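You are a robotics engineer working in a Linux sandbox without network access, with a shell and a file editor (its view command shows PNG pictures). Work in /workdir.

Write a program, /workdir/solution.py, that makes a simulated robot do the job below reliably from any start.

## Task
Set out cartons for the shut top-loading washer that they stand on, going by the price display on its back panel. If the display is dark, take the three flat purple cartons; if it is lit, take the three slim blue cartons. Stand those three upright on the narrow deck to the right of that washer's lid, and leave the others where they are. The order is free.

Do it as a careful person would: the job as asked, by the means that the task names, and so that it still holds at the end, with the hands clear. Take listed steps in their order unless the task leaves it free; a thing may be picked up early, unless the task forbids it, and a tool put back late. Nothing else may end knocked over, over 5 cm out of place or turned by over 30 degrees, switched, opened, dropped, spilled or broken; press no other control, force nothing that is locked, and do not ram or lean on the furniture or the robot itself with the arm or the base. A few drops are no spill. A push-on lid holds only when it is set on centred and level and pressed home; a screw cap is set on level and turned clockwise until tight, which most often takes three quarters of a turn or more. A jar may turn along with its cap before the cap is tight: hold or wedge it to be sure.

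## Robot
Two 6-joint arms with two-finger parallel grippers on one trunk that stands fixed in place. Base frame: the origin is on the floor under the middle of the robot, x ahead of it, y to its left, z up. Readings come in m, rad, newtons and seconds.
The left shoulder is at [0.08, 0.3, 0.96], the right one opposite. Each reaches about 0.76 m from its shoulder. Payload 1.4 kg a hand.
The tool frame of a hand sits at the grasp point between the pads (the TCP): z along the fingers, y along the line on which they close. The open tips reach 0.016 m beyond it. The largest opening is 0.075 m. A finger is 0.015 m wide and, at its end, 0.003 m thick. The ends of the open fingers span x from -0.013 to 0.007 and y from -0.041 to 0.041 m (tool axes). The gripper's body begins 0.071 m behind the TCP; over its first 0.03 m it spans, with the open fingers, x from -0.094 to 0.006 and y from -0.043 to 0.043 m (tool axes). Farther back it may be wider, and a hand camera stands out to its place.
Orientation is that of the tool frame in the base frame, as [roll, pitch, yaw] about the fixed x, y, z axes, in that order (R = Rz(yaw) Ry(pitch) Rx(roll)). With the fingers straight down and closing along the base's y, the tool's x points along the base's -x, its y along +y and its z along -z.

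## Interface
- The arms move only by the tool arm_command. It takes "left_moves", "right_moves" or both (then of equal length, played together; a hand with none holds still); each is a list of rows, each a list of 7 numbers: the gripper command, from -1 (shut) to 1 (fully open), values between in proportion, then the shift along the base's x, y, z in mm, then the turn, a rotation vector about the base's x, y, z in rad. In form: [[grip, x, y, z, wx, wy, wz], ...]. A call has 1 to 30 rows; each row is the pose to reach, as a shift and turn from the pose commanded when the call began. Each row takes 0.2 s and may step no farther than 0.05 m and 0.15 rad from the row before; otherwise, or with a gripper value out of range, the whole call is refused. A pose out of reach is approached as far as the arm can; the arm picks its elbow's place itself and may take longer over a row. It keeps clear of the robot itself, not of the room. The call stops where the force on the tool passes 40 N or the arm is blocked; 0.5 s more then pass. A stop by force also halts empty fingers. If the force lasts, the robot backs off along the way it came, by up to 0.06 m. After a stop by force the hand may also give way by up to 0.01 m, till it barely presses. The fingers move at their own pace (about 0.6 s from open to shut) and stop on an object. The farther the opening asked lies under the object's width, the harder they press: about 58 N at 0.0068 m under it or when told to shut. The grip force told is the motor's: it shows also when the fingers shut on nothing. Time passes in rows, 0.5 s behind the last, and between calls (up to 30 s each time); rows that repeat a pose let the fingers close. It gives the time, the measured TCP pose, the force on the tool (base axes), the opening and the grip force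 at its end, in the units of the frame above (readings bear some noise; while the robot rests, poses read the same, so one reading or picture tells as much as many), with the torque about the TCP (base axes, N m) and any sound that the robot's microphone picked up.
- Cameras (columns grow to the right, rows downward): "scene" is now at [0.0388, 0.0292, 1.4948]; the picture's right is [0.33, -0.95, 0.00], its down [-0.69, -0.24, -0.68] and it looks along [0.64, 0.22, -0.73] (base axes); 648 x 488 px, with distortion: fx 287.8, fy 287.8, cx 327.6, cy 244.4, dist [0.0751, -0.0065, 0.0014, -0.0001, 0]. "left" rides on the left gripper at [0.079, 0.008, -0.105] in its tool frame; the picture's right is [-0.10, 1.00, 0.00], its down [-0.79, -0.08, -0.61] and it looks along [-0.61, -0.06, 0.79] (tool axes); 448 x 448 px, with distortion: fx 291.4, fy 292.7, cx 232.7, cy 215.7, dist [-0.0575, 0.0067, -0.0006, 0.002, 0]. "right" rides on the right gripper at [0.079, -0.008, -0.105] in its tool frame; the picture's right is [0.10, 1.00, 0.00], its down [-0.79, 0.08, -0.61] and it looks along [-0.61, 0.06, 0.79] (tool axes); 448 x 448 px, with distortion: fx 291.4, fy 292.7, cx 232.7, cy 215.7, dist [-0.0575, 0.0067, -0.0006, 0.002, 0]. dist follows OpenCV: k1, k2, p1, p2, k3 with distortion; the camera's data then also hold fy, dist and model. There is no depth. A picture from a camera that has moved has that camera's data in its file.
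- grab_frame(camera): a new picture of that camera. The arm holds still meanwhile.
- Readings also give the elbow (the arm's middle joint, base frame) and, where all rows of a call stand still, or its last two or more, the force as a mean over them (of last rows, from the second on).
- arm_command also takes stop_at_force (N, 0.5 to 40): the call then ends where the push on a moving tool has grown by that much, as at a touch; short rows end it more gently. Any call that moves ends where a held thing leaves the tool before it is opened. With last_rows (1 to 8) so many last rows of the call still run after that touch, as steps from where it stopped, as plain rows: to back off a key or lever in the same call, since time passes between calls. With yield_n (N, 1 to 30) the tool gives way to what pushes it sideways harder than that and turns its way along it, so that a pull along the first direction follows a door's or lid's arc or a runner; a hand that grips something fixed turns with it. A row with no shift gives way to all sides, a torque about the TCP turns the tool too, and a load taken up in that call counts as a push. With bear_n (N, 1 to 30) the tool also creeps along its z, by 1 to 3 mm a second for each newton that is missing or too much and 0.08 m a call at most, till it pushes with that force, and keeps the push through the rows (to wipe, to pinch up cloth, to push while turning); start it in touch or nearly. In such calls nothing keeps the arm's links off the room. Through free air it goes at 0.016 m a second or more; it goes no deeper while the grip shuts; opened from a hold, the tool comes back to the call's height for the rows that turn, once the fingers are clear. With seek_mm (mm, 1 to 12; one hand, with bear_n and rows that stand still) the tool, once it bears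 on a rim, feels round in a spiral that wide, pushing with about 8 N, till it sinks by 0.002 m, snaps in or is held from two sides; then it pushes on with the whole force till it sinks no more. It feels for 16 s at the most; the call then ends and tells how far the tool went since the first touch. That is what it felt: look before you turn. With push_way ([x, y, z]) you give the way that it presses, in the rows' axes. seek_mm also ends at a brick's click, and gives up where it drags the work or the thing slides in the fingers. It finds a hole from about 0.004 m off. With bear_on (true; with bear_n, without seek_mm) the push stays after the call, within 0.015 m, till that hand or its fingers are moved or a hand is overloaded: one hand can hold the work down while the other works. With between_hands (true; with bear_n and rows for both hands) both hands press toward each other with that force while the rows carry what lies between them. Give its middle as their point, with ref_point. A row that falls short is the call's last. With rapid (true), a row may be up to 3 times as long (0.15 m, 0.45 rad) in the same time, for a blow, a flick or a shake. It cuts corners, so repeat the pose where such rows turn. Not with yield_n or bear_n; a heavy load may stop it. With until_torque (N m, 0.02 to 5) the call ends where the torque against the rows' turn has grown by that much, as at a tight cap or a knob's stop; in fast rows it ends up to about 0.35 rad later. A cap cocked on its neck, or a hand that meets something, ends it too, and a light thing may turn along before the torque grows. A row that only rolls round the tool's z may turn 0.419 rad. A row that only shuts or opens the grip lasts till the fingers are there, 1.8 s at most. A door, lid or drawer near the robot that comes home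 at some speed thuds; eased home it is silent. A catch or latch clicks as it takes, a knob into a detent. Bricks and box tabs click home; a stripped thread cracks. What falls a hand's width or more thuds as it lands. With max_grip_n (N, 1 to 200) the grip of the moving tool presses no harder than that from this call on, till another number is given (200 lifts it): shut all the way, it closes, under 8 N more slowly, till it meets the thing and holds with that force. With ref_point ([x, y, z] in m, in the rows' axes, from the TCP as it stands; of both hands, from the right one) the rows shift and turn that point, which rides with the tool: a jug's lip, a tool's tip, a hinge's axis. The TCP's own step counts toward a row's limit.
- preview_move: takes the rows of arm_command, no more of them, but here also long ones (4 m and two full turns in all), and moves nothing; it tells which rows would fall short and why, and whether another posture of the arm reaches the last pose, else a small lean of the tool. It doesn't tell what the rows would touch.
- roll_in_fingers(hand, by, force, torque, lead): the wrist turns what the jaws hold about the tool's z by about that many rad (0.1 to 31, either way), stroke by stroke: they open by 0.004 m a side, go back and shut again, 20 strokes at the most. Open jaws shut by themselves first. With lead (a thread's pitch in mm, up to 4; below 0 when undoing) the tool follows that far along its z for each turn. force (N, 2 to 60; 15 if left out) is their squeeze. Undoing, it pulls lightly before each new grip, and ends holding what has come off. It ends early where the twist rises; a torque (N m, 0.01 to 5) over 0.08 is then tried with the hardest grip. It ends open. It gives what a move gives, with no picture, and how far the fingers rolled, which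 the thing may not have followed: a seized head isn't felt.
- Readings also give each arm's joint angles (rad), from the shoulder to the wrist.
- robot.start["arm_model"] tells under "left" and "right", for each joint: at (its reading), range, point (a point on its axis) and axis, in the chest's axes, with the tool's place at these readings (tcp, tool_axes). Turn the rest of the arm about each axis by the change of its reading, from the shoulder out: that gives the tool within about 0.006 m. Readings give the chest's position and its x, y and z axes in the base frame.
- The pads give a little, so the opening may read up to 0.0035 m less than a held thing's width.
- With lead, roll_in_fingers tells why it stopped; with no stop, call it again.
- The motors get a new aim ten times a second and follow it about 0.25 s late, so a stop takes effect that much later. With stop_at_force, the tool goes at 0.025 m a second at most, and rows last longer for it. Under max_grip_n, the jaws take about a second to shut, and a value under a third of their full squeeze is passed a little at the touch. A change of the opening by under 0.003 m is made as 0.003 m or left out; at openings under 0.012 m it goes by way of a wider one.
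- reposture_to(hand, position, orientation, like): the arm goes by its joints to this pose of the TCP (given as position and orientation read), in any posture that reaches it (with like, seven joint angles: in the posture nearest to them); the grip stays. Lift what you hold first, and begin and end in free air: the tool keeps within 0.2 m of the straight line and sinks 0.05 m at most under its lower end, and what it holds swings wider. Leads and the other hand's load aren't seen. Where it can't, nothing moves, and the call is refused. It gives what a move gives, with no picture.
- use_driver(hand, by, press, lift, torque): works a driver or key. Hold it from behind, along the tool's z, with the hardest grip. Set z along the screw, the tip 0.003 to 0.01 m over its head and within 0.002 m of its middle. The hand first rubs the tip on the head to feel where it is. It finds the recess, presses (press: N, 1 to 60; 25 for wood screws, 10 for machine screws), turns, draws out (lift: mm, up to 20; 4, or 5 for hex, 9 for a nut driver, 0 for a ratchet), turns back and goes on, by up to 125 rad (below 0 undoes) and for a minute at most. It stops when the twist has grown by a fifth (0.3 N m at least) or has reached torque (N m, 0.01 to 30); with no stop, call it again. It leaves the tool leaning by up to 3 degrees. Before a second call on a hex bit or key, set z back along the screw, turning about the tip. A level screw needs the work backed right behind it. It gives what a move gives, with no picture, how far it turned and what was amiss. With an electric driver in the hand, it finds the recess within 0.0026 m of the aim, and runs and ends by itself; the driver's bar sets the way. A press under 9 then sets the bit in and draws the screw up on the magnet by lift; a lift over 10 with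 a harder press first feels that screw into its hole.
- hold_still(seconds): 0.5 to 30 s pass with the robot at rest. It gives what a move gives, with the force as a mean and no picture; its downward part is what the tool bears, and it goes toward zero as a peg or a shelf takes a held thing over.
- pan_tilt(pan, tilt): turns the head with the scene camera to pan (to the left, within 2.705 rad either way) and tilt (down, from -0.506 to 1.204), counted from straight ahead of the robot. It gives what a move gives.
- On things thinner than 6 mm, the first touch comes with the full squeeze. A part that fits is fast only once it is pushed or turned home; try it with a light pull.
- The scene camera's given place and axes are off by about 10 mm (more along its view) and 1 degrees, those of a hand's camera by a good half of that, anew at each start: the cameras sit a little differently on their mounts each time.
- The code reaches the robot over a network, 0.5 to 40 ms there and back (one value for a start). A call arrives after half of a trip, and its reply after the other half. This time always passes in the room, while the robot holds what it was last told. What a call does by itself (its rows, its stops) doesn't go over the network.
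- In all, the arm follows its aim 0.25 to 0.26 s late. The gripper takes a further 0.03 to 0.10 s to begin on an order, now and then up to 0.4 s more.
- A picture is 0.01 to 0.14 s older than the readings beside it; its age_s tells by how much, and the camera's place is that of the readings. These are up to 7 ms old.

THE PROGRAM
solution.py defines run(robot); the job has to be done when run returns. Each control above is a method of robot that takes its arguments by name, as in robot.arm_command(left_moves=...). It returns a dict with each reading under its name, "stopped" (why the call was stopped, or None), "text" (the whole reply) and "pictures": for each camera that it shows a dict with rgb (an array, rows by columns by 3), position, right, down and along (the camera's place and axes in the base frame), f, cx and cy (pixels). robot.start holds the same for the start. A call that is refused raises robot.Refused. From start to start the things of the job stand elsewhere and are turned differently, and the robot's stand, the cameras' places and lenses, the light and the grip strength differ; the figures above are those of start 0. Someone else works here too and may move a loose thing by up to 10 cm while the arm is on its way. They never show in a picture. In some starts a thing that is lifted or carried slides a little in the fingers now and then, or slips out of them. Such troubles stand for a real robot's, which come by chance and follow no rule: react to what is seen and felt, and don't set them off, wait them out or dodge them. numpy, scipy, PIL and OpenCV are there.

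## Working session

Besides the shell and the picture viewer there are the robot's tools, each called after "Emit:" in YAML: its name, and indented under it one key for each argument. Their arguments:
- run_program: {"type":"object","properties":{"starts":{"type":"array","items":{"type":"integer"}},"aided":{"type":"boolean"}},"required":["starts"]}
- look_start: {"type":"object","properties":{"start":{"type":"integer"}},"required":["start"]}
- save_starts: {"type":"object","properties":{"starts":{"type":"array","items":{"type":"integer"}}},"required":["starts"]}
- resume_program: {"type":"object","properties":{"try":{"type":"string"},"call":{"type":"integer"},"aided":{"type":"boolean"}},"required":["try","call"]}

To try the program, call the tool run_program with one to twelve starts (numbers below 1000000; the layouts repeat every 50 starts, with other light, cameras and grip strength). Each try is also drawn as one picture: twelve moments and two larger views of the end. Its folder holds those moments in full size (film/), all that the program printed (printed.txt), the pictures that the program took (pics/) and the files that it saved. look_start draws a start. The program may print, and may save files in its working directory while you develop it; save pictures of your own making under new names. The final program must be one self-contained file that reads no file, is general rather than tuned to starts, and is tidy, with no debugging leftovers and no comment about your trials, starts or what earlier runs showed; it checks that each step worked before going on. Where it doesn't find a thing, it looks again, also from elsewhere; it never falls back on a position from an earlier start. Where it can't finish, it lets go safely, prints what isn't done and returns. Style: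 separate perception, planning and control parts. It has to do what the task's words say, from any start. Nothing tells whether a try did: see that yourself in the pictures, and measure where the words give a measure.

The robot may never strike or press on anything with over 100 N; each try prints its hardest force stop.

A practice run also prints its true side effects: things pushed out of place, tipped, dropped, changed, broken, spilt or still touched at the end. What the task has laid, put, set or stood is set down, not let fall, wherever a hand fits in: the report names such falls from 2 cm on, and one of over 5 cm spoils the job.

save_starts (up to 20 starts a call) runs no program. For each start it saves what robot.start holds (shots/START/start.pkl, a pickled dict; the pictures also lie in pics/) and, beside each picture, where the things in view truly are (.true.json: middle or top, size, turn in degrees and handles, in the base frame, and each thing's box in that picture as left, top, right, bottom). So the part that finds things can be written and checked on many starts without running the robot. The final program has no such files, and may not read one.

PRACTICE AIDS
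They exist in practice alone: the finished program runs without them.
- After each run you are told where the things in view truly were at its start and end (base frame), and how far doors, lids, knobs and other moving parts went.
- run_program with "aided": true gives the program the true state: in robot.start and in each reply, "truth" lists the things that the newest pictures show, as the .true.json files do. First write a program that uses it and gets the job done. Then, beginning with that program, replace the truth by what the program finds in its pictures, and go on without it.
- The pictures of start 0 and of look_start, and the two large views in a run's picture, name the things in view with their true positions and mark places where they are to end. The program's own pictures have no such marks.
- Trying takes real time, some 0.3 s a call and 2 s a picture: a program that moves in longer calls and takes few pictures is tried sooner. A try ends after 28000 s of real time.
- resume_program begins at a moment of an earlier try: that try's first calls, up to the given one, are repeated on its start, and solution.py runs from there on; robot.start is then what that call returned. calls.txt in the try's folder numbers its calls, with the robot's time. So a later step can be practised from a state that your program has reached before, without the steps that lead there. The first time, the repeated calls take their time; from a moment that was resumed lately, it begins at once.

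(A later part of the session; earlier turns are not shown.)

```bash
cd /workdir && ls && wc -l src/* && cat build.sh && cat src/d_planning.py
```

```text
build.sh
col.py
colstat.py
common.py
dbg.py
dbg2.py
ed.py
explore_base.py
fing.py
fing2.py
fric.py
fric2.py
geo.py
geo2.py
geo3.py
handerr.py
hull.py
kin.py
lib.py
looks.py
mos.py
pics
reach.py
runs
shots
solution.py
src
start0
summ.py
survey_t.py
t_chan.py
t_d2.py
t_dec.py
t_dist.py
t_first.py
t_hand.py
t_load.py
t_multi.py
t_plan.py
t_prof.py
t_scene.py
t_sim.py
t_why.py
tops.py
tr.sh
w
  154 src/a_geometry.py
  340 src/b_models.py
  460 src/c_perception.py
  318 src/d_planning.py
  143 src/e_control.py
  236 src/f_job.py
   79 src/z_dev.py
 1730 total
#!/bin/bash
cd /workdir; cat src/[a-y]_*.py > lib.py
if [ "$1" == final ]; then cp lib.py solution.py; elif [ "$1" == dev ]; then cat lib.py src/z_dev.py > solution.py; fi
# ======================================================================================
# Planning
# ======================================================================================

HOVER = 0.016     # height of a carried carton over the lid
STAND_OFF = 0.07  # of the hand from its grasp, before it goes in and after it has come out
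UNFIT = 100.0     # costs from here on mean that something is out of reach or in the way
REGRASP = 4.0     # cost of setting a carton down on the way, to take it anew


def strain(value, least, ample):
    """A cost that is 0 with ample of something, 1 with the least that will do, and unfit below."""
    short = np.maximum(ample - value, 0) / (ample - least)
    return short ** 2 + UNFIT * short * (short > 1)


def posture_cost(arm, joints, reach):
    return 3 * strain(reach, 0.004, 0.04) + 2 * strain(arm.joint_room(joints), 0.04, 0.3)


def crowding_cost(spheres, obstacles, ample=0.035):
    return 6 * strain(clearance(spheres, obstacles), 0.004, ample)


def best_curve(start, end, spread, state_cost):
    """A short, smooth curve between two states that avoids costly ones, and its cost.

    A start in a tight place is excused, as long as the curve leaves it without making matters worse.
    """
    random = np.random.default_rng(0)
    basis = BSpline([0, 0, 0, 0.25, 0.5, 0.75, 1, 1, 1], np.eye(6), 2)

    def costs(controls, samples):
        curves = basis(np.linspace(0, 1, samples)) @ controls
        steps = np.linalg.norm(np.diff(curves, axis=1) / spread, axis=-1)
        on_the_way = state_cost(curves)
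        leaving = np.linalg.norm((curves - start) / spread, axis=-1) < 0.3
        excused = leaving & (on_the_way < on_the_way[:, :1] + 20)
        on_the_way[excused] = np.minimum(on_the_way[excused], 10)
        worse = np.maximum(on_the_way[:, 1:], on_the_way[:, :-1])
        return (steps * (0.5 + 0.3 * worse)).sum(1) + 0.03 * samples * (steps ** 2).sum(1) + worse.max(1)

    def varied(controls, scale):
        """Copies with some control points jolted, together and each by itself, or drawn straighter."""
        count, freedoms = len(controls), len(start)
        noise = random.normal(size=(count, 1, freedoms)) + 0.7 * random.normal(size=(count, 4, freedoms))
        noise *= scale * spread * (random.random((count, 1, freedoms)) < 0.5)
        slack = (controls[:, :-2] + controls[:, 2:]) / 2 - controls[:, 1:-1]
        change = np.where(random.random((count, 1, 1)) < 0.25, slack * random.random(slack.shape), noise)
        controls[:, 1:-1] += change * (random.random((count, 4, 1)) < 0.4 + 0.5 * scale)
        return controls

    best = start + np.array([0, 1, 3, 5, 7, 8])[None, :, None] / 8 * (end - start)
    for scale in np.geomspace(1.2, 0.08, 12):
        tries = np.vstack([best, varied(best[random.integers(len(best), size=round(40 + 80 * scale))], scale)])
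        best = tries[np.argsort(costs(tries, 36))[:4]]
    final = costs(best, 120)
    return basis(np.linspace(0, 1, 400)) @ best[final.argmin()], final.min()


def plan_reach(arm, start, end, opening, obstacles):
    """Tool poses that take the empty hand from one pose to another, and their cost."""
    def state_cost(joints):
        return (posture_cost(arm, joints, arm.reach_left(joints))
                + crowding_cost(arm.spheres(joints, opening), obstacles, 0.06))

    spread = np.array([0.3, 0.4, 0.4, 0.4, 0.4, 0.5])
    curve, cost = best_curve(arm.solve(start)[0], arm.solve(end)[0], spread, state_cost)
    return arm.forward(curve)[0], cost


def hovering(kind, poses):
    """The poses of standing cartons, raised to the height at which they are carried."""
    return shifted(poses, np.multiply.outer(Washer.LID_TOP + HOVER + kind.half[2] - poses[..., 2, 3], UP))


def plan_carry(arm, kind, hold, start, end, scene):
    """Tool poses that carry a carton from one pose to another, and their cost.

    It is kept upright and low over the bare top, so that it lands on its feet if it slips.
    """
    def state_cost(places):
        poses = level_frame(places)
        joints, reach = arm.solve(poses @ hold)
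        load = placed_spheres(poses, kind.spheres)
        bulk = np.concatenate([load, arm.spheres(joints, 2 * kind.half[1])], -2)
        return (posture_cost(arm, joints, reach) + crowding_cost(bulk, scene.obstacles(), 0.025)
                + crowding_cost(bulk, scene.washer.surfaces(), HOVER - 0.002)
                + np.minimum(crowding_cost(bulk, scene.unseen, 0.02), 5)
                + np.minimum(crowding_cost(load, overhead, 0.02), 4)
                + 80 * (places[..., 2] - end[2, 3]).clip(0))

    overhead = [scene.washer.brink(), *(Box(box.half + UP, box.pose) for box in scene.obstacles())]
    curve, cost = best_curve(place_of(start), place_of(end), np.array([0.08, 0.08, 0.03, 0.5]), state_cost)
    return level_frame(curve) @ hold, cost


def parking_pose(arm):
    """Out to the side, clear of the washers and of the head camera's view."""
    return arm.forward(np.array([-0.9, -0.1, 1.65, 0.95, np.pi / 2, 0]))[0]


def lookout_pose(arm, washer, aside):
    """Above the cartons' height and short of the lid, with the hand's camera aimed across it."""
    to_lid = (washer.pose[:3, 3] - arm.base)[:2]
    place = arm.base[:2] + unit(to_lid) * np.clip(np.linalg.norm(to_lid) - 0.25, 0.28, 0.4)
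    return level_frame([*place, 1.13, np.arctan2(to_lid[1], to_lid[0]) + aside]) @ pointing(np.radians(55))


def ways_out(tools):
    """Shifts from tool poses to their stand-offs: back along the fingers, or straight up."""
    back = -tools[..., :3, 2]
    return STAND_OFF * np.stack([back, np.broadcast_to(UP, back.shape)], -2)


def access_cost(arm, tools, opening, scene):
    """The cost, for each of the ways out, of going to tool poses with open fingers and lifting from there."""
    shifts = ways_out(tools)[..., None, :] * np.linspace(0, 1, 3)[:, None]
    joints, reach = arm.solve(shifted(tools[..., None, None, :, :], shifts))
    lifting = posture_cost(arm, *arm.solve(shifted(tools, HOVER * UP)))
    costs = np.maximum(posture_cost(arm, joints, reach).max(-1), lifting[..., None]) + (0, 0.3)
    usable = costs < UNFIT
    spheres = arm.spheres(joints[usable], opening)
    costs[usable] += (crowding_cost(spheres, scene.obstacles()) + crowding_cost(spheres, scene.washer.surfaces(), 0.025)
                      + np.minimum(crowding_cost(spheres, scene.unseen, 0.02), 2)).max(-1)
    return costs


def put_cost(arm, kind, holds, spots, scene):
    """The cost of standing a carton at each spot, for each hold and each way out."""
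    crowding = crowding_cost(placed_spheres(spots, kind.spheres) + (0, 0, 0, 0.008), scene.obstacles())
    crowding += np.minimum(crowding_cost(placed_spheres(spots, kind.spheres), scene.unseen, 0.02), UNFIT)
    return access_cost(arm, spots[:, None] @ holds, kind.openings[-1], scene) + crowding[:, None, None]


@dataclass(frozen=True, eq=False)
class Grasp:
    arm: Arm
    carton: Carton
    hold: np.ndarray     # the tool in the axes of the carton, once that is held
    tool: np.ndarray     # where the fingers shut
    way_out: np.ndarray  # from there to the stand-off
    opening: float
    cost: float


def plan_grasps(arm, carton, scene, failed=()):
    """The best grasp of a carton for each of its kind's holds.

    Where the hand cannot line up with the carton it comes at it askew, and the fingers turn it.
    """
    kind, holds = carton.kind, carton.kind.holds
    skews, ends = grid(np.radians(np.arange(-35, 36, 5)), (0, np.pi)).T
    tools = (carton.pose @ frame(turn=ends[:, None] * UP))[:, None] @ holds
    tools = nudged(tools, np.multiply.outer(skews, (0, 0, 0, *UP))[:, None])
    steepness = np.arcsin(-holds[:, 2, 2].clip(-1, 1))
    awkward = (0.6 * (steepness - 0.8) ** 2 + 0.5 * (holds[:, 2, 0] > 0.01) + 40 * (holds[:, 2, 3] - holds[:, 2, 3].min())
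               + (5 * np.abs(skews) + 20 * skews ** 2)[:, None])
    for other in failed:
        awkward = awkward + 5 * np.exp(-((tools - other.tool)[..., :3, :] ** 2 * (8, 8, 8, 400)).sum((-1, -2)))
    costs = []
    for opening in kind.openings:
        fit = clearance(placed_spheres(tools, arm.hand_spheres(opening)), [carton])
        costs.append(access_cost(arm, tools, opening, scene.without(carton))
                     + (awkward + 3 * strain(fit, 0.001, 0.02))[..., None])
    grasps = []
    for index, options in enumerate(np.moveaxis(costs, 2, 0)):
        opening, variant, way = np.unravel_index(options.argmin(), options.shape)
        tool = tools[variant, index]
        grasps.append(Grasp(arm, carton, holds[index], tool, ways_out(tool)[way], kind.openings[opening],
                            options.min()))
    return grasps


@dataclass(frozen=True, eq=False)
class Move:
    """A grasp, and the spots where that carton may be stood, with what each costs from there on."""
    grasp: Grasp
    spots: np.ndarray
    prospects: np.ndarray


def cut_short(move, origin, place, washer):
    """The move, changed so that it ends as near as can be to the place where the carton now is."""
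    kind, steps = move.grasp.carton.kind, np.arange(-0.06, 0.07, 0.015)
    here = place_of(relative(washer.pose, place))[[0, 1, 3]]
    around = level_frame(washer.standing_places(kind, here + grid(steps, steps, (0,))))
    refuges = np.array([origin, *around[washer.level_margin(kind, around) > 0.004]])
    spots = np.vstack([move.spots, refuges])
    prospects = np.concatenate([move.prospects, np.full(len(refuges), move.prospects.min() + REGRASP)])
    turns = np.abs(wrapped(np.arctan2(spots[:, 1, 0], spots[:, 0, 0]) - place_of(place)[3]))
    return Move(move.grasp, spots, prospects + 100 * distance(spots, place) + 8 * turns)


def choose_spot(move, hold, scene, favourite=None):
    """The best of a move's spots for a carton held in this way, the way out from it, and the cost."""
    arm, kind = move.grasp.arm, move.grasp.carton.kind
    prospects = move.prospects + (0 if favourite is None else 2 * (move.spots != favourite).any((1, 2)))
    costs = put_cost(arm, kind, hold[None], move.spots, scene)[:, 0] + prospects[:, None]
    spot, way = np.unravel_index(costs.argmin(), costs.shape)
    return move.spots[spot], ways_out(move.spots[spot] @ hold)[way], costs.min()


def plan_delivery(move, hold, place, scene, favourite=None):
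    """For a carton that is held at this place: its spot, the way out from that, the route there and the cost."""
    arm, kind = move.grasp.arm, move.grasp.carton.kind
    spot, way_out, cost = choose_spot(move, hold, scene, favourite)
    end = hovering(kind, spot)
    route, carrying = plan_carry(arm, kind, hold, upright(place, max(place[2, 3], end[2, 3])), end, scene)
    return spot, way_out, route, cost + 0.5 * carrying


class Planner:
    """Finds moves that leave room on the deck for the cartons that are still waiting."""

    def __init__(self, arms, scene, waiting, regrasp):
        self.arms, self.scene, self.waiting, self.kind = arms, scene, waiting, waiting[0].kind
        self.regrasp = regrasp
        spots = self._spots(np.arange(-0.16, 0.16, 0.02), Washer.DECK_MIDDLE[1] + np.arange(-3, 4) / 100, 15)
        edging = 4 * strain(scene.washer.deck_margin(self.kind, spots), 0.008, 0.035)
        spots, edging = spots[edging < UNFIT], edging[edging < UNFIT]
        puts = self._put_table(spots, scene.without(*waiting)) + edging[:, None]
        kept = np.argsort(puts.min(1))[:400]
        self.deck, self.edging, self.puts = spots[kept], edging[kept], puts[kept]

    def _spots(self, xs, ys, degrees):
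        spots = grid(xs, ys, np.radians(np.arange(0, 360, degrees)))
        return level_frame(self.scene.washer.standing_places(self.kind, spots))

    def _put_table(self, spots, scene):
        """Costs by spot and by grip, the grips being all holds of the one arm and then of the other."""
        return np.hstack([put_cost(arm, self.kind, self.kind.holds, spots, scene).min(-1) for arm in self.arms])

    def _grasps(self, carton, scene, failed=()):
        grasps = [grasp for arm in self.arms for grasp in plan_grasps(arm, carton, scene, failed)]
        return grasps, np.array([grasp.cost for grasp in grasps])

    @cached_property
    def _clashes(self):
        """The cost of using one spot of the deck (columns) when another one (rows) is taken."""
        arms, holds = np.divmod(self.puts.argmin(1), len(self.kind.holds))
        hands = np.array([placed_spheres(spot @ self.kind.holds[hold],
                                         self.arms[arm].hand_spheres(self.kind.openings[-1]))
                          for spot, arm, hold in zip(self.deck, arms, holds)])
        bulk = np.concatenate([hands, placed_spheres(self.deck, self.kind.spheres) + (0, 0, 0, 0.008)], 1)
        return np.array([crowding_cost(bulk, [Box(self.kind.half, spot)]) for spot in self.deck])

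    def _rest_cost(self, rest):
        """For each spot of the deck, the least cost of bringing the rest there once it is taken."""
        values = []
        for carton in rest:
            picks = self._grasps(carton, self.scene.without(*self.waiting))[1]
            regrasped = min(picks.min(), UNFIT / 4) + self.regrasp + 2 + self.puts.min(1)
            values.append(np.minimum((picks + self.puts).min(1), regrasped) + self._clashes)
        if len(values) < 2:
            return values[0].min(1) if values else np.zeros(len(self.deck))
        either_order = np.minimum(self._clashes, self._clashes.T)
        return np.array([(one[:, None] + other + either_order).min() for one, other in zip(*values)])

    def _moves(self, carton, failed):
        """The best way to take a carton straight to the deck and, if it promises more, to the lid first."""
        around = self.scene.without(carton)
        grasps, picks = self._grasps(carton, self.scene, failed)
        rest = self._rest_cost([other for other in self.waiting if other is not carton])
        if carton not in self.scene.waiting(self.kind):  # it is to make way, not to stay where it is
            rest = rest + UNFIT * (distance(self.deck, carton.pose) < 0.05)
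        onward = (self._put_table(self.deck, around) + (self.edging + rest)[:, None]).min(0)
        direct = picks + onward
        yield Move(grasps[direct.argmin()], self.deck, self.edging + rest)
        if picks.min() + self.regrasp + onward.min() < direct.min():
            lid = self._spots(np.arange(-0.12, 0.15, 0.035), np.arange(-0.16, 0.17, 0.04), 30)
            lid = lid[self.scene.washer.lid_margin(self.kind, lid) > 0.01]
            puts = self._put_table(lid, around)
            prospects = (puts + onward).min(1) + self.regrasp
            by_the_lid = picks + (puts + prospects[:, None]).min(0)
            if by_the_lid.min() < direct.min():
                yield Move(grasps[by_the_lid.argmin()], lid, prospects)

    def options(self, cartons, failed=()):
        """The feasible moves of these cartons, the best first, each with the scene that it leads to.

        Grasps like the failed ones are shunned.
        """
        found = []
        for _ in range(3):
            moves = [move for carton in cartons for move in self._moves(carton, failed) if move.grasp.cost < UNFIT]
            for move in moves:
                grasp = move.grasp
                place = grasp.tool @ np.linalg.inv(grasp.hold)
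                spot, _, _, cost = plan_delivery(move, grasp.hold, place, self.scene.without(grasp.carton))
                if cost < UNFIT:
                    found.append((grasp.cost + cost, move, self.scene.with_moved(grasp.carton, spot)))
            if found:
                break
            failed = [*failed, *(move.grasp for move in moves)]
        return [option[1:] for option in sorted(found, key=lambda option: option[0])]


def next_move(arms, scene, kind, regrasp, failed):
    """The best move after which the job can go on; None if there is none.

    If no waiting carton can be moved, one that is on the deck already makes way.
    """
    def can_go_on(after):
        rest = after.waiting(kind)
        return not rest or Planner(arms, after, rest, regrasp).options(rest)

    waiting = scene.waiting(kind)
    options = Planner(arms, scene, waiting, regrasp).options(waiting, failed)
    if options:
        return next((move for move, after in options if can_go_on(after)), options[0][0])
    for carton in scene.without(*waiting).of_kind(kind):
        for move, after in Planner(arms, scene, [*waiting, carton], regrasp).options([carton], failed):
            if can_go_on(after):
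                return move
    return None
```

```bash
cd /workdir && cat src/a_geometry.py src/b_models.py
```

```text
"""Stand the cartons that a washer's price display calls for on the deck beside its lid.

The program surveys the washer with the head camera, plans one carton's move at a time, guides
the hand by its own camera, and surveys again, until all three cartons are seen on the deck.
Its parts are geometry, the models of room and robot, perception, planning, control and the job.
Lengths are in m, angles in rad, and poses are 4 x 4 matrices in the base frame.
"""
import contextlib
import itertools
from dataclasses import dataclass, field, replace
from functools import cached_property

import cv2
import numpy as np
from scipy.interpolate import BSpline
from scipy.ndimage import gaussian_filter1d, map_coordinates, maximum_filter1d
from scipy.spatial.transform import Rotation

# ======================================================================================
# Geometry
# ======================================================================================

UP = np.array([0.0, 0.0, 1.0])
CORNERS = np.array(list(itertools.product((-1.0, 1.0), repeat=3)))


def frame(position=(0, 0, 0), turn=(0, 0, 0)):
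    """Poses from positions and rotation vectors."""
    position, turn = np.broadcast_arrays(np.asarray(position, float), np.asarray(turn, float))
    pose = np.zeros(position.shape[:-1] + (4, 4))
    matrices = Rotation.from_rotvec(np.array(turn).reshape(-1, 3)).as_matrix()
    pose[..., :3, :3] = matrices.reshape(position.shape + (3,))
    pose[..., :3, 3] = position
    pose[..., 3, 3] = 1
    return pose


def level_frame(place):
    """Upright poses from (x, y, z, heading)."""
    place = np.asarray(place, float)
    return frame(place[..., :3], place[..., 3:] * UP)


def pointing(dip):
    """Tool turn with the fingers along x, dipped by this angle, and the camera underneath."""
    return frame(turn=np.multiply.outer(np.pi / 2 + np.asarray(dip), (0, 1, 0)))


def place_of(pose):
    """(x, y, z, heading) of a roughly upright pose."""
    return np.array([*pose[:3, 3], np.arctan2(pose[1, 0], pose[0, 0])])


def upright(pose, height):
    """A roughly upright pose, set straight and brought to this height."""
    x, y, _, heading = place_of(pose)
    return level_frame([x, y, height, heading])


def transform(pose, points):
    return points @ np.swapaxes(pose[..., :3, :3], -1, -2) + pose[..., None, :3, 3]


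def relative(origin, pose):
    """The pose as seen from the frame `origin`."""
    return np.linalg.inv(origin) @ pose


def nudged(pose, change):
    """The pose shifted by change[:3] and turned about its own origin by change[3:]."""
    result = frame(turn=change[..., 3:]) @ pose
    result[..., :3, 3] = pose[..., :3, 3] + change[..., :3]
    return result


def difference(pose, other):
    """The change that nudges `other` into `pose`."""
    turn = Rotation.from_matrix(pose[:3, :3] @ other[:3, :3].T).as_rotvec()
    return np.concatenate([pose[:3, 3] - other[:3, 3], turn])


def distance(pose, other):
    return np.linalg.norm(pose[..., :3, 3] - other[..., :3, 3], axis=-1)


def travel(poses):
    """How far a hand has gone at each of a series of poses, turning counted in."""
    shifts = distance(poses[1:], poses[:-1])
    turns = Rotation.from_matrix(relative(poses[:-1], poses[1:])[:, :3, :3]).magnitude()
    return np.concatenate([[0], np.cumsum(np.maximum(shifts, 0.35 * turns))])


def shifted(pose, shift):
    return frame(shift) @ pose


def straight(start, end):
    """Closely spaced poses from one pose to another."""
    return nudged(start, np.linspace(0, 1, 100)[:, None] * difference(end, start))


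def unit(vectors):
    return vectors / np.maximum(np.linalg.norm(vectors, axis=-1, keepdims=True), 1e-12)


def wrapped(angle):
    return (angle + np.pi) % (2 * np.pi) - np.pi


def grid(*axes):
    """All combinations of the given values, one to a row."""
    return np.stack(np.meshgrid(*axes, indexing="ij"), -1).reshape(-1, len(axes)).astype(float)


def box_distance(local, half):
    """Signed distance of points, given in a box's own axes, from that box."""
    x, y, z = (np.abs(local[..., axis]) - half[axis] for axis in range(3))
    outside = np.sqrt(np.maximum(x, 0) ** 2 + np.maximum(y, 0) ** 2 + np.maximum(z, 0) ** 2)
    return outside + np.minimum(np.maximum(np.maximum(x, y), z), 0)


def box_entry(half, pose, rays):
    """Where rays from the origin enter a box: in ray lengths (inf on a miss), and by which face."""
    eye = -pose[:3, 3] @ pose[:3, :3]
    rays = rays @ pose[:3, :3] + 1e-12
    near = (-np.sign(rays) * half - eye) / rays
    far = (np.sign(rays) * half - eye) / rays
    axis, depth = near.argmax(-1), near.max(-1)
    hit = (depth < far.min(-1)) & (depth > 0)
    return np.where(hit, depth, np.inf), 2 * axis + (eye[axis] < 0)


@dataclass(frozen=True, eq=False)
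class Box:
    half: np.ndarray
    pose: np.ndarray

    def distance(self, points):
        return box_distance((points - self.pose[:3, 3]) @ self.pose[:3, :3], self.half)


def clearance(spheres, boxes):
    """Smallest gap between each set of spheres (x, y, z, radius) and the boxes."""
    gap = np.ones(spheres.shape[:-2])
    for box in boxes:
        gap = np.minimum(gap, (box.distance(spheres[..., :3]) - spheres[..., 3]).min(-1))
    return gap


def placed_spheres(pose, spheres):
    centres = transform(pose, spheres[:, :3])
    return np.concatenate([centres, np.broadcast_to(spheres[:, 3:], centres[..., :1].shape)], -1)


# ======================================================================================
# Models: cartons, washer and robot
# ======================================================================================

BLUE, PURPLE, GREEN, LIGHT = range(4)  # the channels that a picture is split into


def edge(start, end, strong_side, channel, spacing):
    """Samples of a straight edge: point, direction, side where the channel is high, channel."""
    start, end = np.array(start, float), np.array(end, float)
    count = max(3, int(np.linalg.norm(end - start) / spacing))
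    points = start + np.linspace(0.08, 0.92, count)[:, None] * (end - start)
    return np.hstack([points, np.tile([*unit(end - start), *strong_side, channel], (count, 1))])


@dataclass(frozen=True, eq=False)
class Kind:
    """A kind of carton. Its x is its length, the fingers close along its y, and its z is up."""
    name: str
    half: np.ndarray
    channel: int
    shades: tuple       # strength of its colour on the faces +x, -x, +y, -y, +z, -z
    grip_depths: tuple  # of the grasp point under its top: with the fingers nearly level, and otherwise
    openings: tuple     # of the fingers on the way in

    def edges(self, eye):
        """The edges across which the colour changes, as seen from `eye` in the carton's axes."""
        axes, found = np.eye(3), []
        for (a, b), sign_a, sign_b in itertools.product(((0, 1), (0, 2), (1, 2)), (1, -1), (1, -1)):
            shade_a = self.shades[2 * a + (sign_a < 0)] * (sign_a * eye[a] > self.half[a])
            shade_b = self.shades[2 * b + (sign_b < 0)] * (sign_b * eye[b] > self.half[b])
            if abs(shade_a - shade_b) > 0.35:
                middle = (sign_a * axes[a] + sign_b * axes[b]) * self.half
                along = axes[3 - a - b] * self.half
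                strong = -sign_b * axes[b] if shade_a > shade_b else -sign_a * axes[a]
                spacing = np.clip(0.012 * np.linalg.norm(eye), 0.0025, 0.006)
                found.append(edge(middle - along, middle + along, strong, self.channel, spacing))
        return np.vstack(found) if found else np.zeros((0, 10))

    @cached_property
    def holds(self):
        """Tool poses in the carton's axes: over either end, with the fingers dipped by various angles."""
        holds = []
        for dip in (10, 15, *range(20, 91, 10), *range(-90, -19, 10)):
            depth = np.interp(abs(dip), (10, 20), self.grip_depths)
            point = (np.sign(dip) * (0.025 - self.half[0]), 0, self.half[2] - depth)
            holds.append(frame(point) @ pointing(np.radians(dip % 180)))
        return np.array(holds)

    @cached_property
    def spheres(self):
        """Spheres that stand in for the carton when clearances are measured."""
        radius = self.half.min()
        inner = self.half - radius
        body = np.unique(grid(np.linspace(-1, 1, 4), (-1, 1), (-1, 1)) * inner, axis=0)
        corners = CORNERS * (self.half - 0.004)
        return np.vstack([np.insert(body, 3, radius, 1), np.insert(corners, 3, 0.005, 1)])


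SLIM_BLUE = Kind("slim blue", np.array([0.045, 0.0175, 0.065]), BLUE,
                 (0.82, 0.82, 0.0, 0.45, 0.82, 0.82), (0.025, 0.04), (0.075, 0.06))
FLAT_PURPLE = Kind("flat purple", np.array([0.045, 0.035, 0.013]), PURPLE,
                   (0.75, 0.75, 0.75, 0.75, 0.6, 0.6), (0.002, 0.002), (0.075,))
KINDS = (SLIM_BLUE, FLAT_PURPLE)
CARTONS_OF_A_KIND = 3


@dataclass(frozen=True, eq=False)
class Carton(Box):
    kind: Kind
    well_seen: bool = True  # enough of it showed for it to serve as a landmark


@dataclass(frozen=True, eq=False)
class Washer:
    """A washer in its row. Its frame lies on the floor under the middle of its lid."""
    pose: np.ndarray

    PITCH = 0.6585                  # from one washer to the next
    TOP, LID_TOP = 0.908, 0.919
    FRONT, BACK = -0.27, 0.285
    SEAMS = (0.300, -0.359)
    LID_HALF = np.array([0.181, 0.200])
    DECK_MIDDLE, DECK_HALF = np.array([-0.003, -0.277]), np.array([0.20, 0.06])
    PANEL_FOOT, PANEL_SLOPE = np.array([0.296, 0.0, 0.9312]), np.array([0.296, 0.0, 0.955])
    PANEL_SIDES, PANEL_HEIGHT = (0.2726, -0.3331), 0.142
    DISPLAY_SIDES, DISPLAY_HEIGHTS = (-0.195, -0.277), (0.095, 0.128)

    @classmethod
    def on_panel(cls, y, height):
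        """Points of the sloping back panel, in the washer's frame."""
        return (cls.PANEL_FOOT + np.multiply.outer(height, cls.PANEL_SLOPE)
                + np.multiply.outer(y, (0, 1, 0)))

    @classmethod
    def edges(cls, eye):
        """Borders of the green panels, the seams between washers and, from above, the lids' rims."""
        found, slope, height = [], cls.PANEL_SLOPE, cls.PANEL_HEIGHT
        for shift in (cls.PITCH, 0, -cls.PITCH):
            left, right = np.add(cls.PANEL_SIDES, shift)
            borders = [((right, 0), (right, height), (0, 1, 0))]
            if shift > 0:
                left = right + 0.2  # the rest is behind that washer's lid when it stands open
            else:
                borders.append(((left, 0), (left, height), (0, -1, 0)))
            borders += [((left, 0), (right, 0), slope), ((left, height), (right, height), -slope)]
            found += [edge(cls.on_panel(*a), cls.on_panel(*b), side, GREEN, 0.012)
                      for a, b, side in borders]
        for y, side in itertools.product(cls.SEAMS, (1, -1)):
            y += 0.0064 * side
            found.append(edge((cls.FRONT, y, 0.905), (cls.BACK, y, 0.905), (0, side, 0), LIGHT, 0.025))
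        if eye[2] > cls.LID_TOP + 0.35:
            (x, y), z = cls.LID_HALF, cls.LID_TOP
            for shift in (0, -cls.PITCH):
                rims = (((-x, y), (x, y), (0, -1, 0)), ((-x, -y), (x, -y), (0, 1, 0)),
                        ((-x, y), (-x, -y), (1, 0, 0)))
                found += [edge((a[0], a[1] + shift, z), (b[0], b[1] + shift, z), side, LIGHT, 0.02)
                          for a, b, side in rims]
        return np.vstack(found)

    def _box(self, low, high):
        low, high = np.array(low), np.array(high)
        return Box((high - low) / 2, self.pose @ frame((low + high) / 2))

    def surfaces(self):
        """What cartons stand on: the tops of the washers and this one's lid."""
        return [self._box((self.FRONT, -1.5, 0), (0.5, 1.5, self.TOP)),
                self._box((*-self.LID_HALF, 0), (*self.LID_HALF, self.LID_TOP))]

    def fittings(self):
        """What stands up from the washers: handles, back panels and the neighbours' lids."""
        return [self._box((-0.168, -0.068, 0), (-0.150, 0.068, 0.943)),
                self._box((-0.181, -0.2 - self.PITCH, 0), (0.181, 0.2 - self.PITCH, 0.943)),
                self._box((0.16, -0.2 + self.PITCH, 0), (0.3, 0.2 + self.PITCH, 1.3)),
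                self._box((self.BACK, -1.5, 0), (0.5, 1.5, 2.0))]

    def solids(self):
        return [*self.surfaces(), *self.fittings()]

    def brink(self):
        """The space in front of the washers, where a slipping carton would fall to the floor."""
        return self._box((-1.5, -1.5, 0), (self.FRONT, 1.5, 2.0))

    def room_for_cartons(self):
        """The space over lid and deck that standing cartons may take up."""
        return self._box((-0.2, -0.36, self.TOP), (0.22, 0.25, self.LID_TOP + 2 * SLIM_BLUE.half[2]))

    def local(self, points):
        return (points - self.pose[:3, 3]) @ self.pose[:3, :3]

    def support_height(self, points):
        on_lid = (np.abs(self.local(points)[..., :2]) <= self.LID_HALF).all(-1)
        return np.where(on_lid, self.LID_TOP, self.TOP)

    def supports(self, carton):
        """Whether a carton rests on the surface under its middle, without cutting into the lid."""
        base = carton.pose[2, 3] - carton.half[2]
        gap = clearance(placed_spheres(carton.pose, carton.kind.spheres), self.surfaces())
        return abs(base - self.support_height(carton.pose[:3, 3])) < 0.003 and gap > -0.005

    def standing_places(self, kind, spots):
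        """(x, y, z, heading) in the base frame of cartons that stand at the washer's own spots."""
        points = transform(self.pose, np.insert(spots[:, :2], 2, 0, 1))
        points[:, 2] = self.support_height(points) + kind.half[2]
        return np.column_stack([points, spots[:, 2] + place_of(self.pose)[3]])

    def margin(self, kind, poses, middle, half):
        """How far cartons' footprints keep inside a rectangle of the washer's top."""
        corners = self.local(transform(poses, CORNERS * kind.half))
        return (half - np.abs(corners[..., :2] - middle)).min((-1, -2))

    def deck_margin(self, kind, poses):
        return self.margin(kind, poses, self.DECK_MIDDLE, self.DECK_HALF)

    def lid_margin(self, kind, poses):
        return self.margin(kind, poses, 0, self.LID_HALF)

    def level_margin(self, kind, poses):
        """How far footprints keep inside a level area: the lid, or the whole strip that the deck lies in."""
        return np.maximum(self.lid_margin(kind, poses),
                          self.margin(kind, poses, self.DECK_MIDDLE, self.DECK_HALF + (0.04, 0.015)))


@dataclass(frozen=True, eq=False)
class Fingers:
    """The outline of a hand's two fingers, in tool axes."""
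    opening: float

    def edges(self, _eye):
        found = []
        for side in (1, -1):
            outline = (((-0.0156, 0, 0.005), (-0.0571, 0.002, -0.045), (0, -side, 0)),
                       ((0.006, 0.0069, -0.012), (0.005, 0.0231, -0.048), (0, side, 0)),
                       ((0.007, 0.0008, 0.016), (0.006, 0.0058, -0.006), (0, side, 0)),
                       ((0.0052, 0, 0.016), (0.0052, 0.002, 0.016), (1, 0, 0)))
            for start, end, outward in outline:
                start, end = ((np.add(p, (0, self.opening / 2, 0))) * (1, side, 1) for p in (start, end))
                found.append(edge(start, end, outward, LIGHT, 0.004))
        return np.vstack(found)


@dataclass(eq=False)
class Arm:
    """Kinematics and bulk of one arm; `side` is 1 for the left one and -1 for the right."""
    name: str
    side: int
    errors: np.ndarray = field(default_factory=lambda: np.zeros(9))  # of the 6 joints and the base's place

    UPPER_ARM, FOREARM, FOREARM_BEND = 0.264, 0.2522, 0.2402
    SHOULDER_OFFSET, WRIST, HAND, FINGER_OFFSET = 0.02, 0.074, 0.1666, 0.044
    LOWEST = np.array([-2.583, -1.536, 0.035, -1.536, 0.035, -2.059])
    HIGHEST = np.array([3.019, 2.059, 3.054, 1.536, 3.107, 2.059])
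    FULL_OPENING = 0.075
    LIKELY_ERRORS = np.array([0.004, 0.005, 0.005, 0.04, 0.03, 0.04, 0.012, 0.008, 0.006])

    @property
    def base(self):
        return np.array([0.06, 0.3 * self.side, 0.96]) + self.errors[6:]

    def as_read(self, joints):
        """The tool's poses as the robot reckons them from its joints."""
        return Arm(self.name, self.side).forward(joints)[0]

    def as_true(self, reading):
        """Where the tool truly is when the robot reads this pose."""
        return self.forward(Arm(self.name, self.side).solve(reading)[0])[0]

    def possible_poses(self, reading):
        """Where else the tool may be, as long as the errors of the wrist's joints are unknown."""
        offsets = np.vstack([0.11 * np.eye(3), -0.11 * np.eye(3), 0.075 * CORNERS])
        return self.forward(Arm(self.name, self.side).solve(reading)[0] + np.pad(offsets, ((0, 0), (3, 0))))[0]

    def learn(self, reading, tool):
        """Changes the errors in the likeliest way that makes this reading stand for this pose."""
        steps = np.diag(self.LIKELY_ERRORS)
        for _ in range(2):
            now = self.as_true(reading)
            slopes = np.column_stack([difference(replace(self, errors=self.errors + 0.01 * step).as_true(reading), now)
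                                      for step in steps]) / 0.01
            self.errors = self.errors + steps @ np.linalg.lstsq(slopes, difference(tool, now), rcond=None)[0]

    def solve(self, tool):
        """Joint angles for tool poses, and how much reach is left (negative: out of reach)."""
        x, z = tool[..., :3, 0], tool[..., :3, 2]
        wrist = tool[..., :3, 3] - self.HAND * z - self.FINGER_OFFSET * x - self.base
        swing = np.arctan2(wrist[..., 1], wrist[..., 0])
        out = np.stack([np.cos(swing), np.sin(swing), 0 * swing], -1)
        pitch = np.pi / 2 + np.arctan2(-z[..., 2], (z * out).sum(-1))
        ahead = np.hypot(wrist[..., 0], wrist[..., 1]) - self.SHOULDER_OFFSET - self.WRIST * np.sin(pitch)
        above = wrist[..., 2] - self.WRIST * np.cos(pitch)
        span, a, b = np.hypot(ahead, above), self.UPPER_ARM, self.FOREARM
        bend = np.arccos(np.clip((span ** 2 - a ** 2 - b ** 2) / (2 * a * b), -1, 1))
        shoulder = np.arctan2(ahead, above) - np.arctan2(b * np.sin(bend), a + b * np.cos(bend))
        elbow = bend + self.FOREARM_BEND
        yaw = np.arcsin(np.clip((z * np.cross(UP, out)).sum(-1), -1, 1))
        under = out * np.cos(pitch)[..., None] - UP * np.sin(pitch)[..., None]
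        roll = np.arctan2((x * np.cross(z, under)).sum(-1), (x * under).sum(-1))
        joints = np.stack([-self.side * swing, shoulder, elbow, pitch - shoulder - elbow,
                           np.pi / 2 + self.side * yaw, -self.side * roll], -1)
        return joints - self.errors[:6], a + b - span

    def reach_left(self, joints):
        a, b, bend = self.UPPER_ARM, self.FOREARM, joints[..., 2] + self.errors[2] - self.FOREARM_BEND
        return np.sign(bend) * (a + b - np.sqrt(a * a + b * b + 2 * a * b * np.cos(bend)))

    def joint_room(self, joints):
        return np.minimum(joints - self.LOWEST, self.HIGHEST - joints).min(-1)

    def forward(self, joints):
        """Tool poses for joint angles, and spheres that cover the links."""
        swing, shoulder, elbow, wrist, yaw, roll = np.moveaxis(joints + self.errors[:6], -1, 0)[..., None]
        swing, yaw, roll = -self.side * swing, self.side * (yaw - np.pi / 2), -self.side * roll
        out = np.concatenate([np.cos(swing), np.sin(swing), 0 * swing], -1)

        def way(pitch):
            return out * np.sin(pitch) + UP * np.cos(pitch)

        pitch = shoulder + elbow + wrist
        at_shoulder = self.base + self.SHOULDER_OFFSET * out
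        at_elbow = at_shoulder + self.UPPER_ARM * way(shoulder)
        at_wrist = at_elbow + self.FOREARM * way(shoulder + elbow - self.FOREARM_BEND)
        at_hand = at_wrist + self.WRIST * way(pitch)
        z = way(pitch) * np.cos(yaw) + np.cross(UP, out) * np.sin(yaw)
        under = way(pitch + np.pi / 2)
        x = under * np.cos(roll) + np.cross(z, under) * np.sin(roll)
        tool = frame(at_hand + self.HAND * z + self.FINGER_OFFSET * x)
        tool[..., :3, :3] = np.stack([x, np.cross(z, x), z], -1)
        centres = np.stack([at_elbow + share * (at_wrist - at_elbow) for share in np.linspace(0, 1, 6)]
                           + [at_hand, at_hand - 0.07 * under], -2)
        radii = np.array([0.055, 0.05, 0.047, 0.045, 0.043, 0.043, 0.036, 0.042])
        links = np.concatenate([centres, np.broadcast_to(radii[:, None], centres[..., :1].shape)], -1)
        return tool, links

    def hand_spheres(self, opening):
        """Spheres that cover fingers, gripper body and camera, in tool axes."""
        spheres = []
        sections = ((0.014, 0.003, -0.013, 3), (0.002, 0.005, -0.018, 3), (-0.012, 0.009, -0.028, 3),
                    (-0.027, 0.015, -0.042, 3), (-0.043, 0.021, -0.062, 3), (-0.06, 0.027, -0.094, 4))
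        for (z, thickness, back, count), side in itertools.product(sections, (1, -1)):
            radius = thickness / 2
            spheres += [(x, side * (opening / 2 + radius), z, radius)
                        for x in np.linspace(0.007 - radius, back + radius, count)]
        spheres += [(x, y, -0.088, 0.02) for x, y in grid((-0.076, -0.044, -0.012), (-0.03, 0, 0.03))]
        spheres.append((-0.044, 0, -0.125, 0.034))
        spheres += [(x, 0.005 * self.side, -0.122, 0.008) for x in (0.0, 0.018, 0.036, 0.054)]
        spheres.append((0.085, 0.008 * self.side, -0.117, 0.019))
        return np.array(spheres)

    def spheres(self, joints, opening):
        """Spheres that cover the whole arm at these joint angles."""
        tool, links = self.forward(joints)
        return np.concatenate([placed_spheres(tool, self.hand_spheres(opening)), links], -2)


@dataclass(frozen=True, eq=False)
class Scene:
    """The washer with what was seen on it."""
    washer: Washer
    cartons: list
    unseen: list  # boxes over the places where a flat carton might lie hidden

    def of_kind(self, kind):
        return [carton for carton in self.cartons if carton.kind is kind]

    def waiting(self, kind):
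        """The cartons of this kind that do not stand wholly on the deck."""
        return [carton for carton in self.of_kind(kind) if self.washer.deck_margin(kind, carton.pose) < 0.003]

    def with_moved(self, carton, pose):
        """The scene with this carton standing under the given pose."""
        pose = upright(pose, self.washer.support_height(pose[:3, 3]) + carton.half[2])
        return replace(self, cartons=[*self.without(carton).cartons, replace(carton, pose=pose)])

    def without(self, *cartons):
        return replace(self, cartons=[carton for carton in self.cartons if carton not in cartons])

    def obstacles(self):
        return [*self.washer.fittings(), *self.cartons]
```

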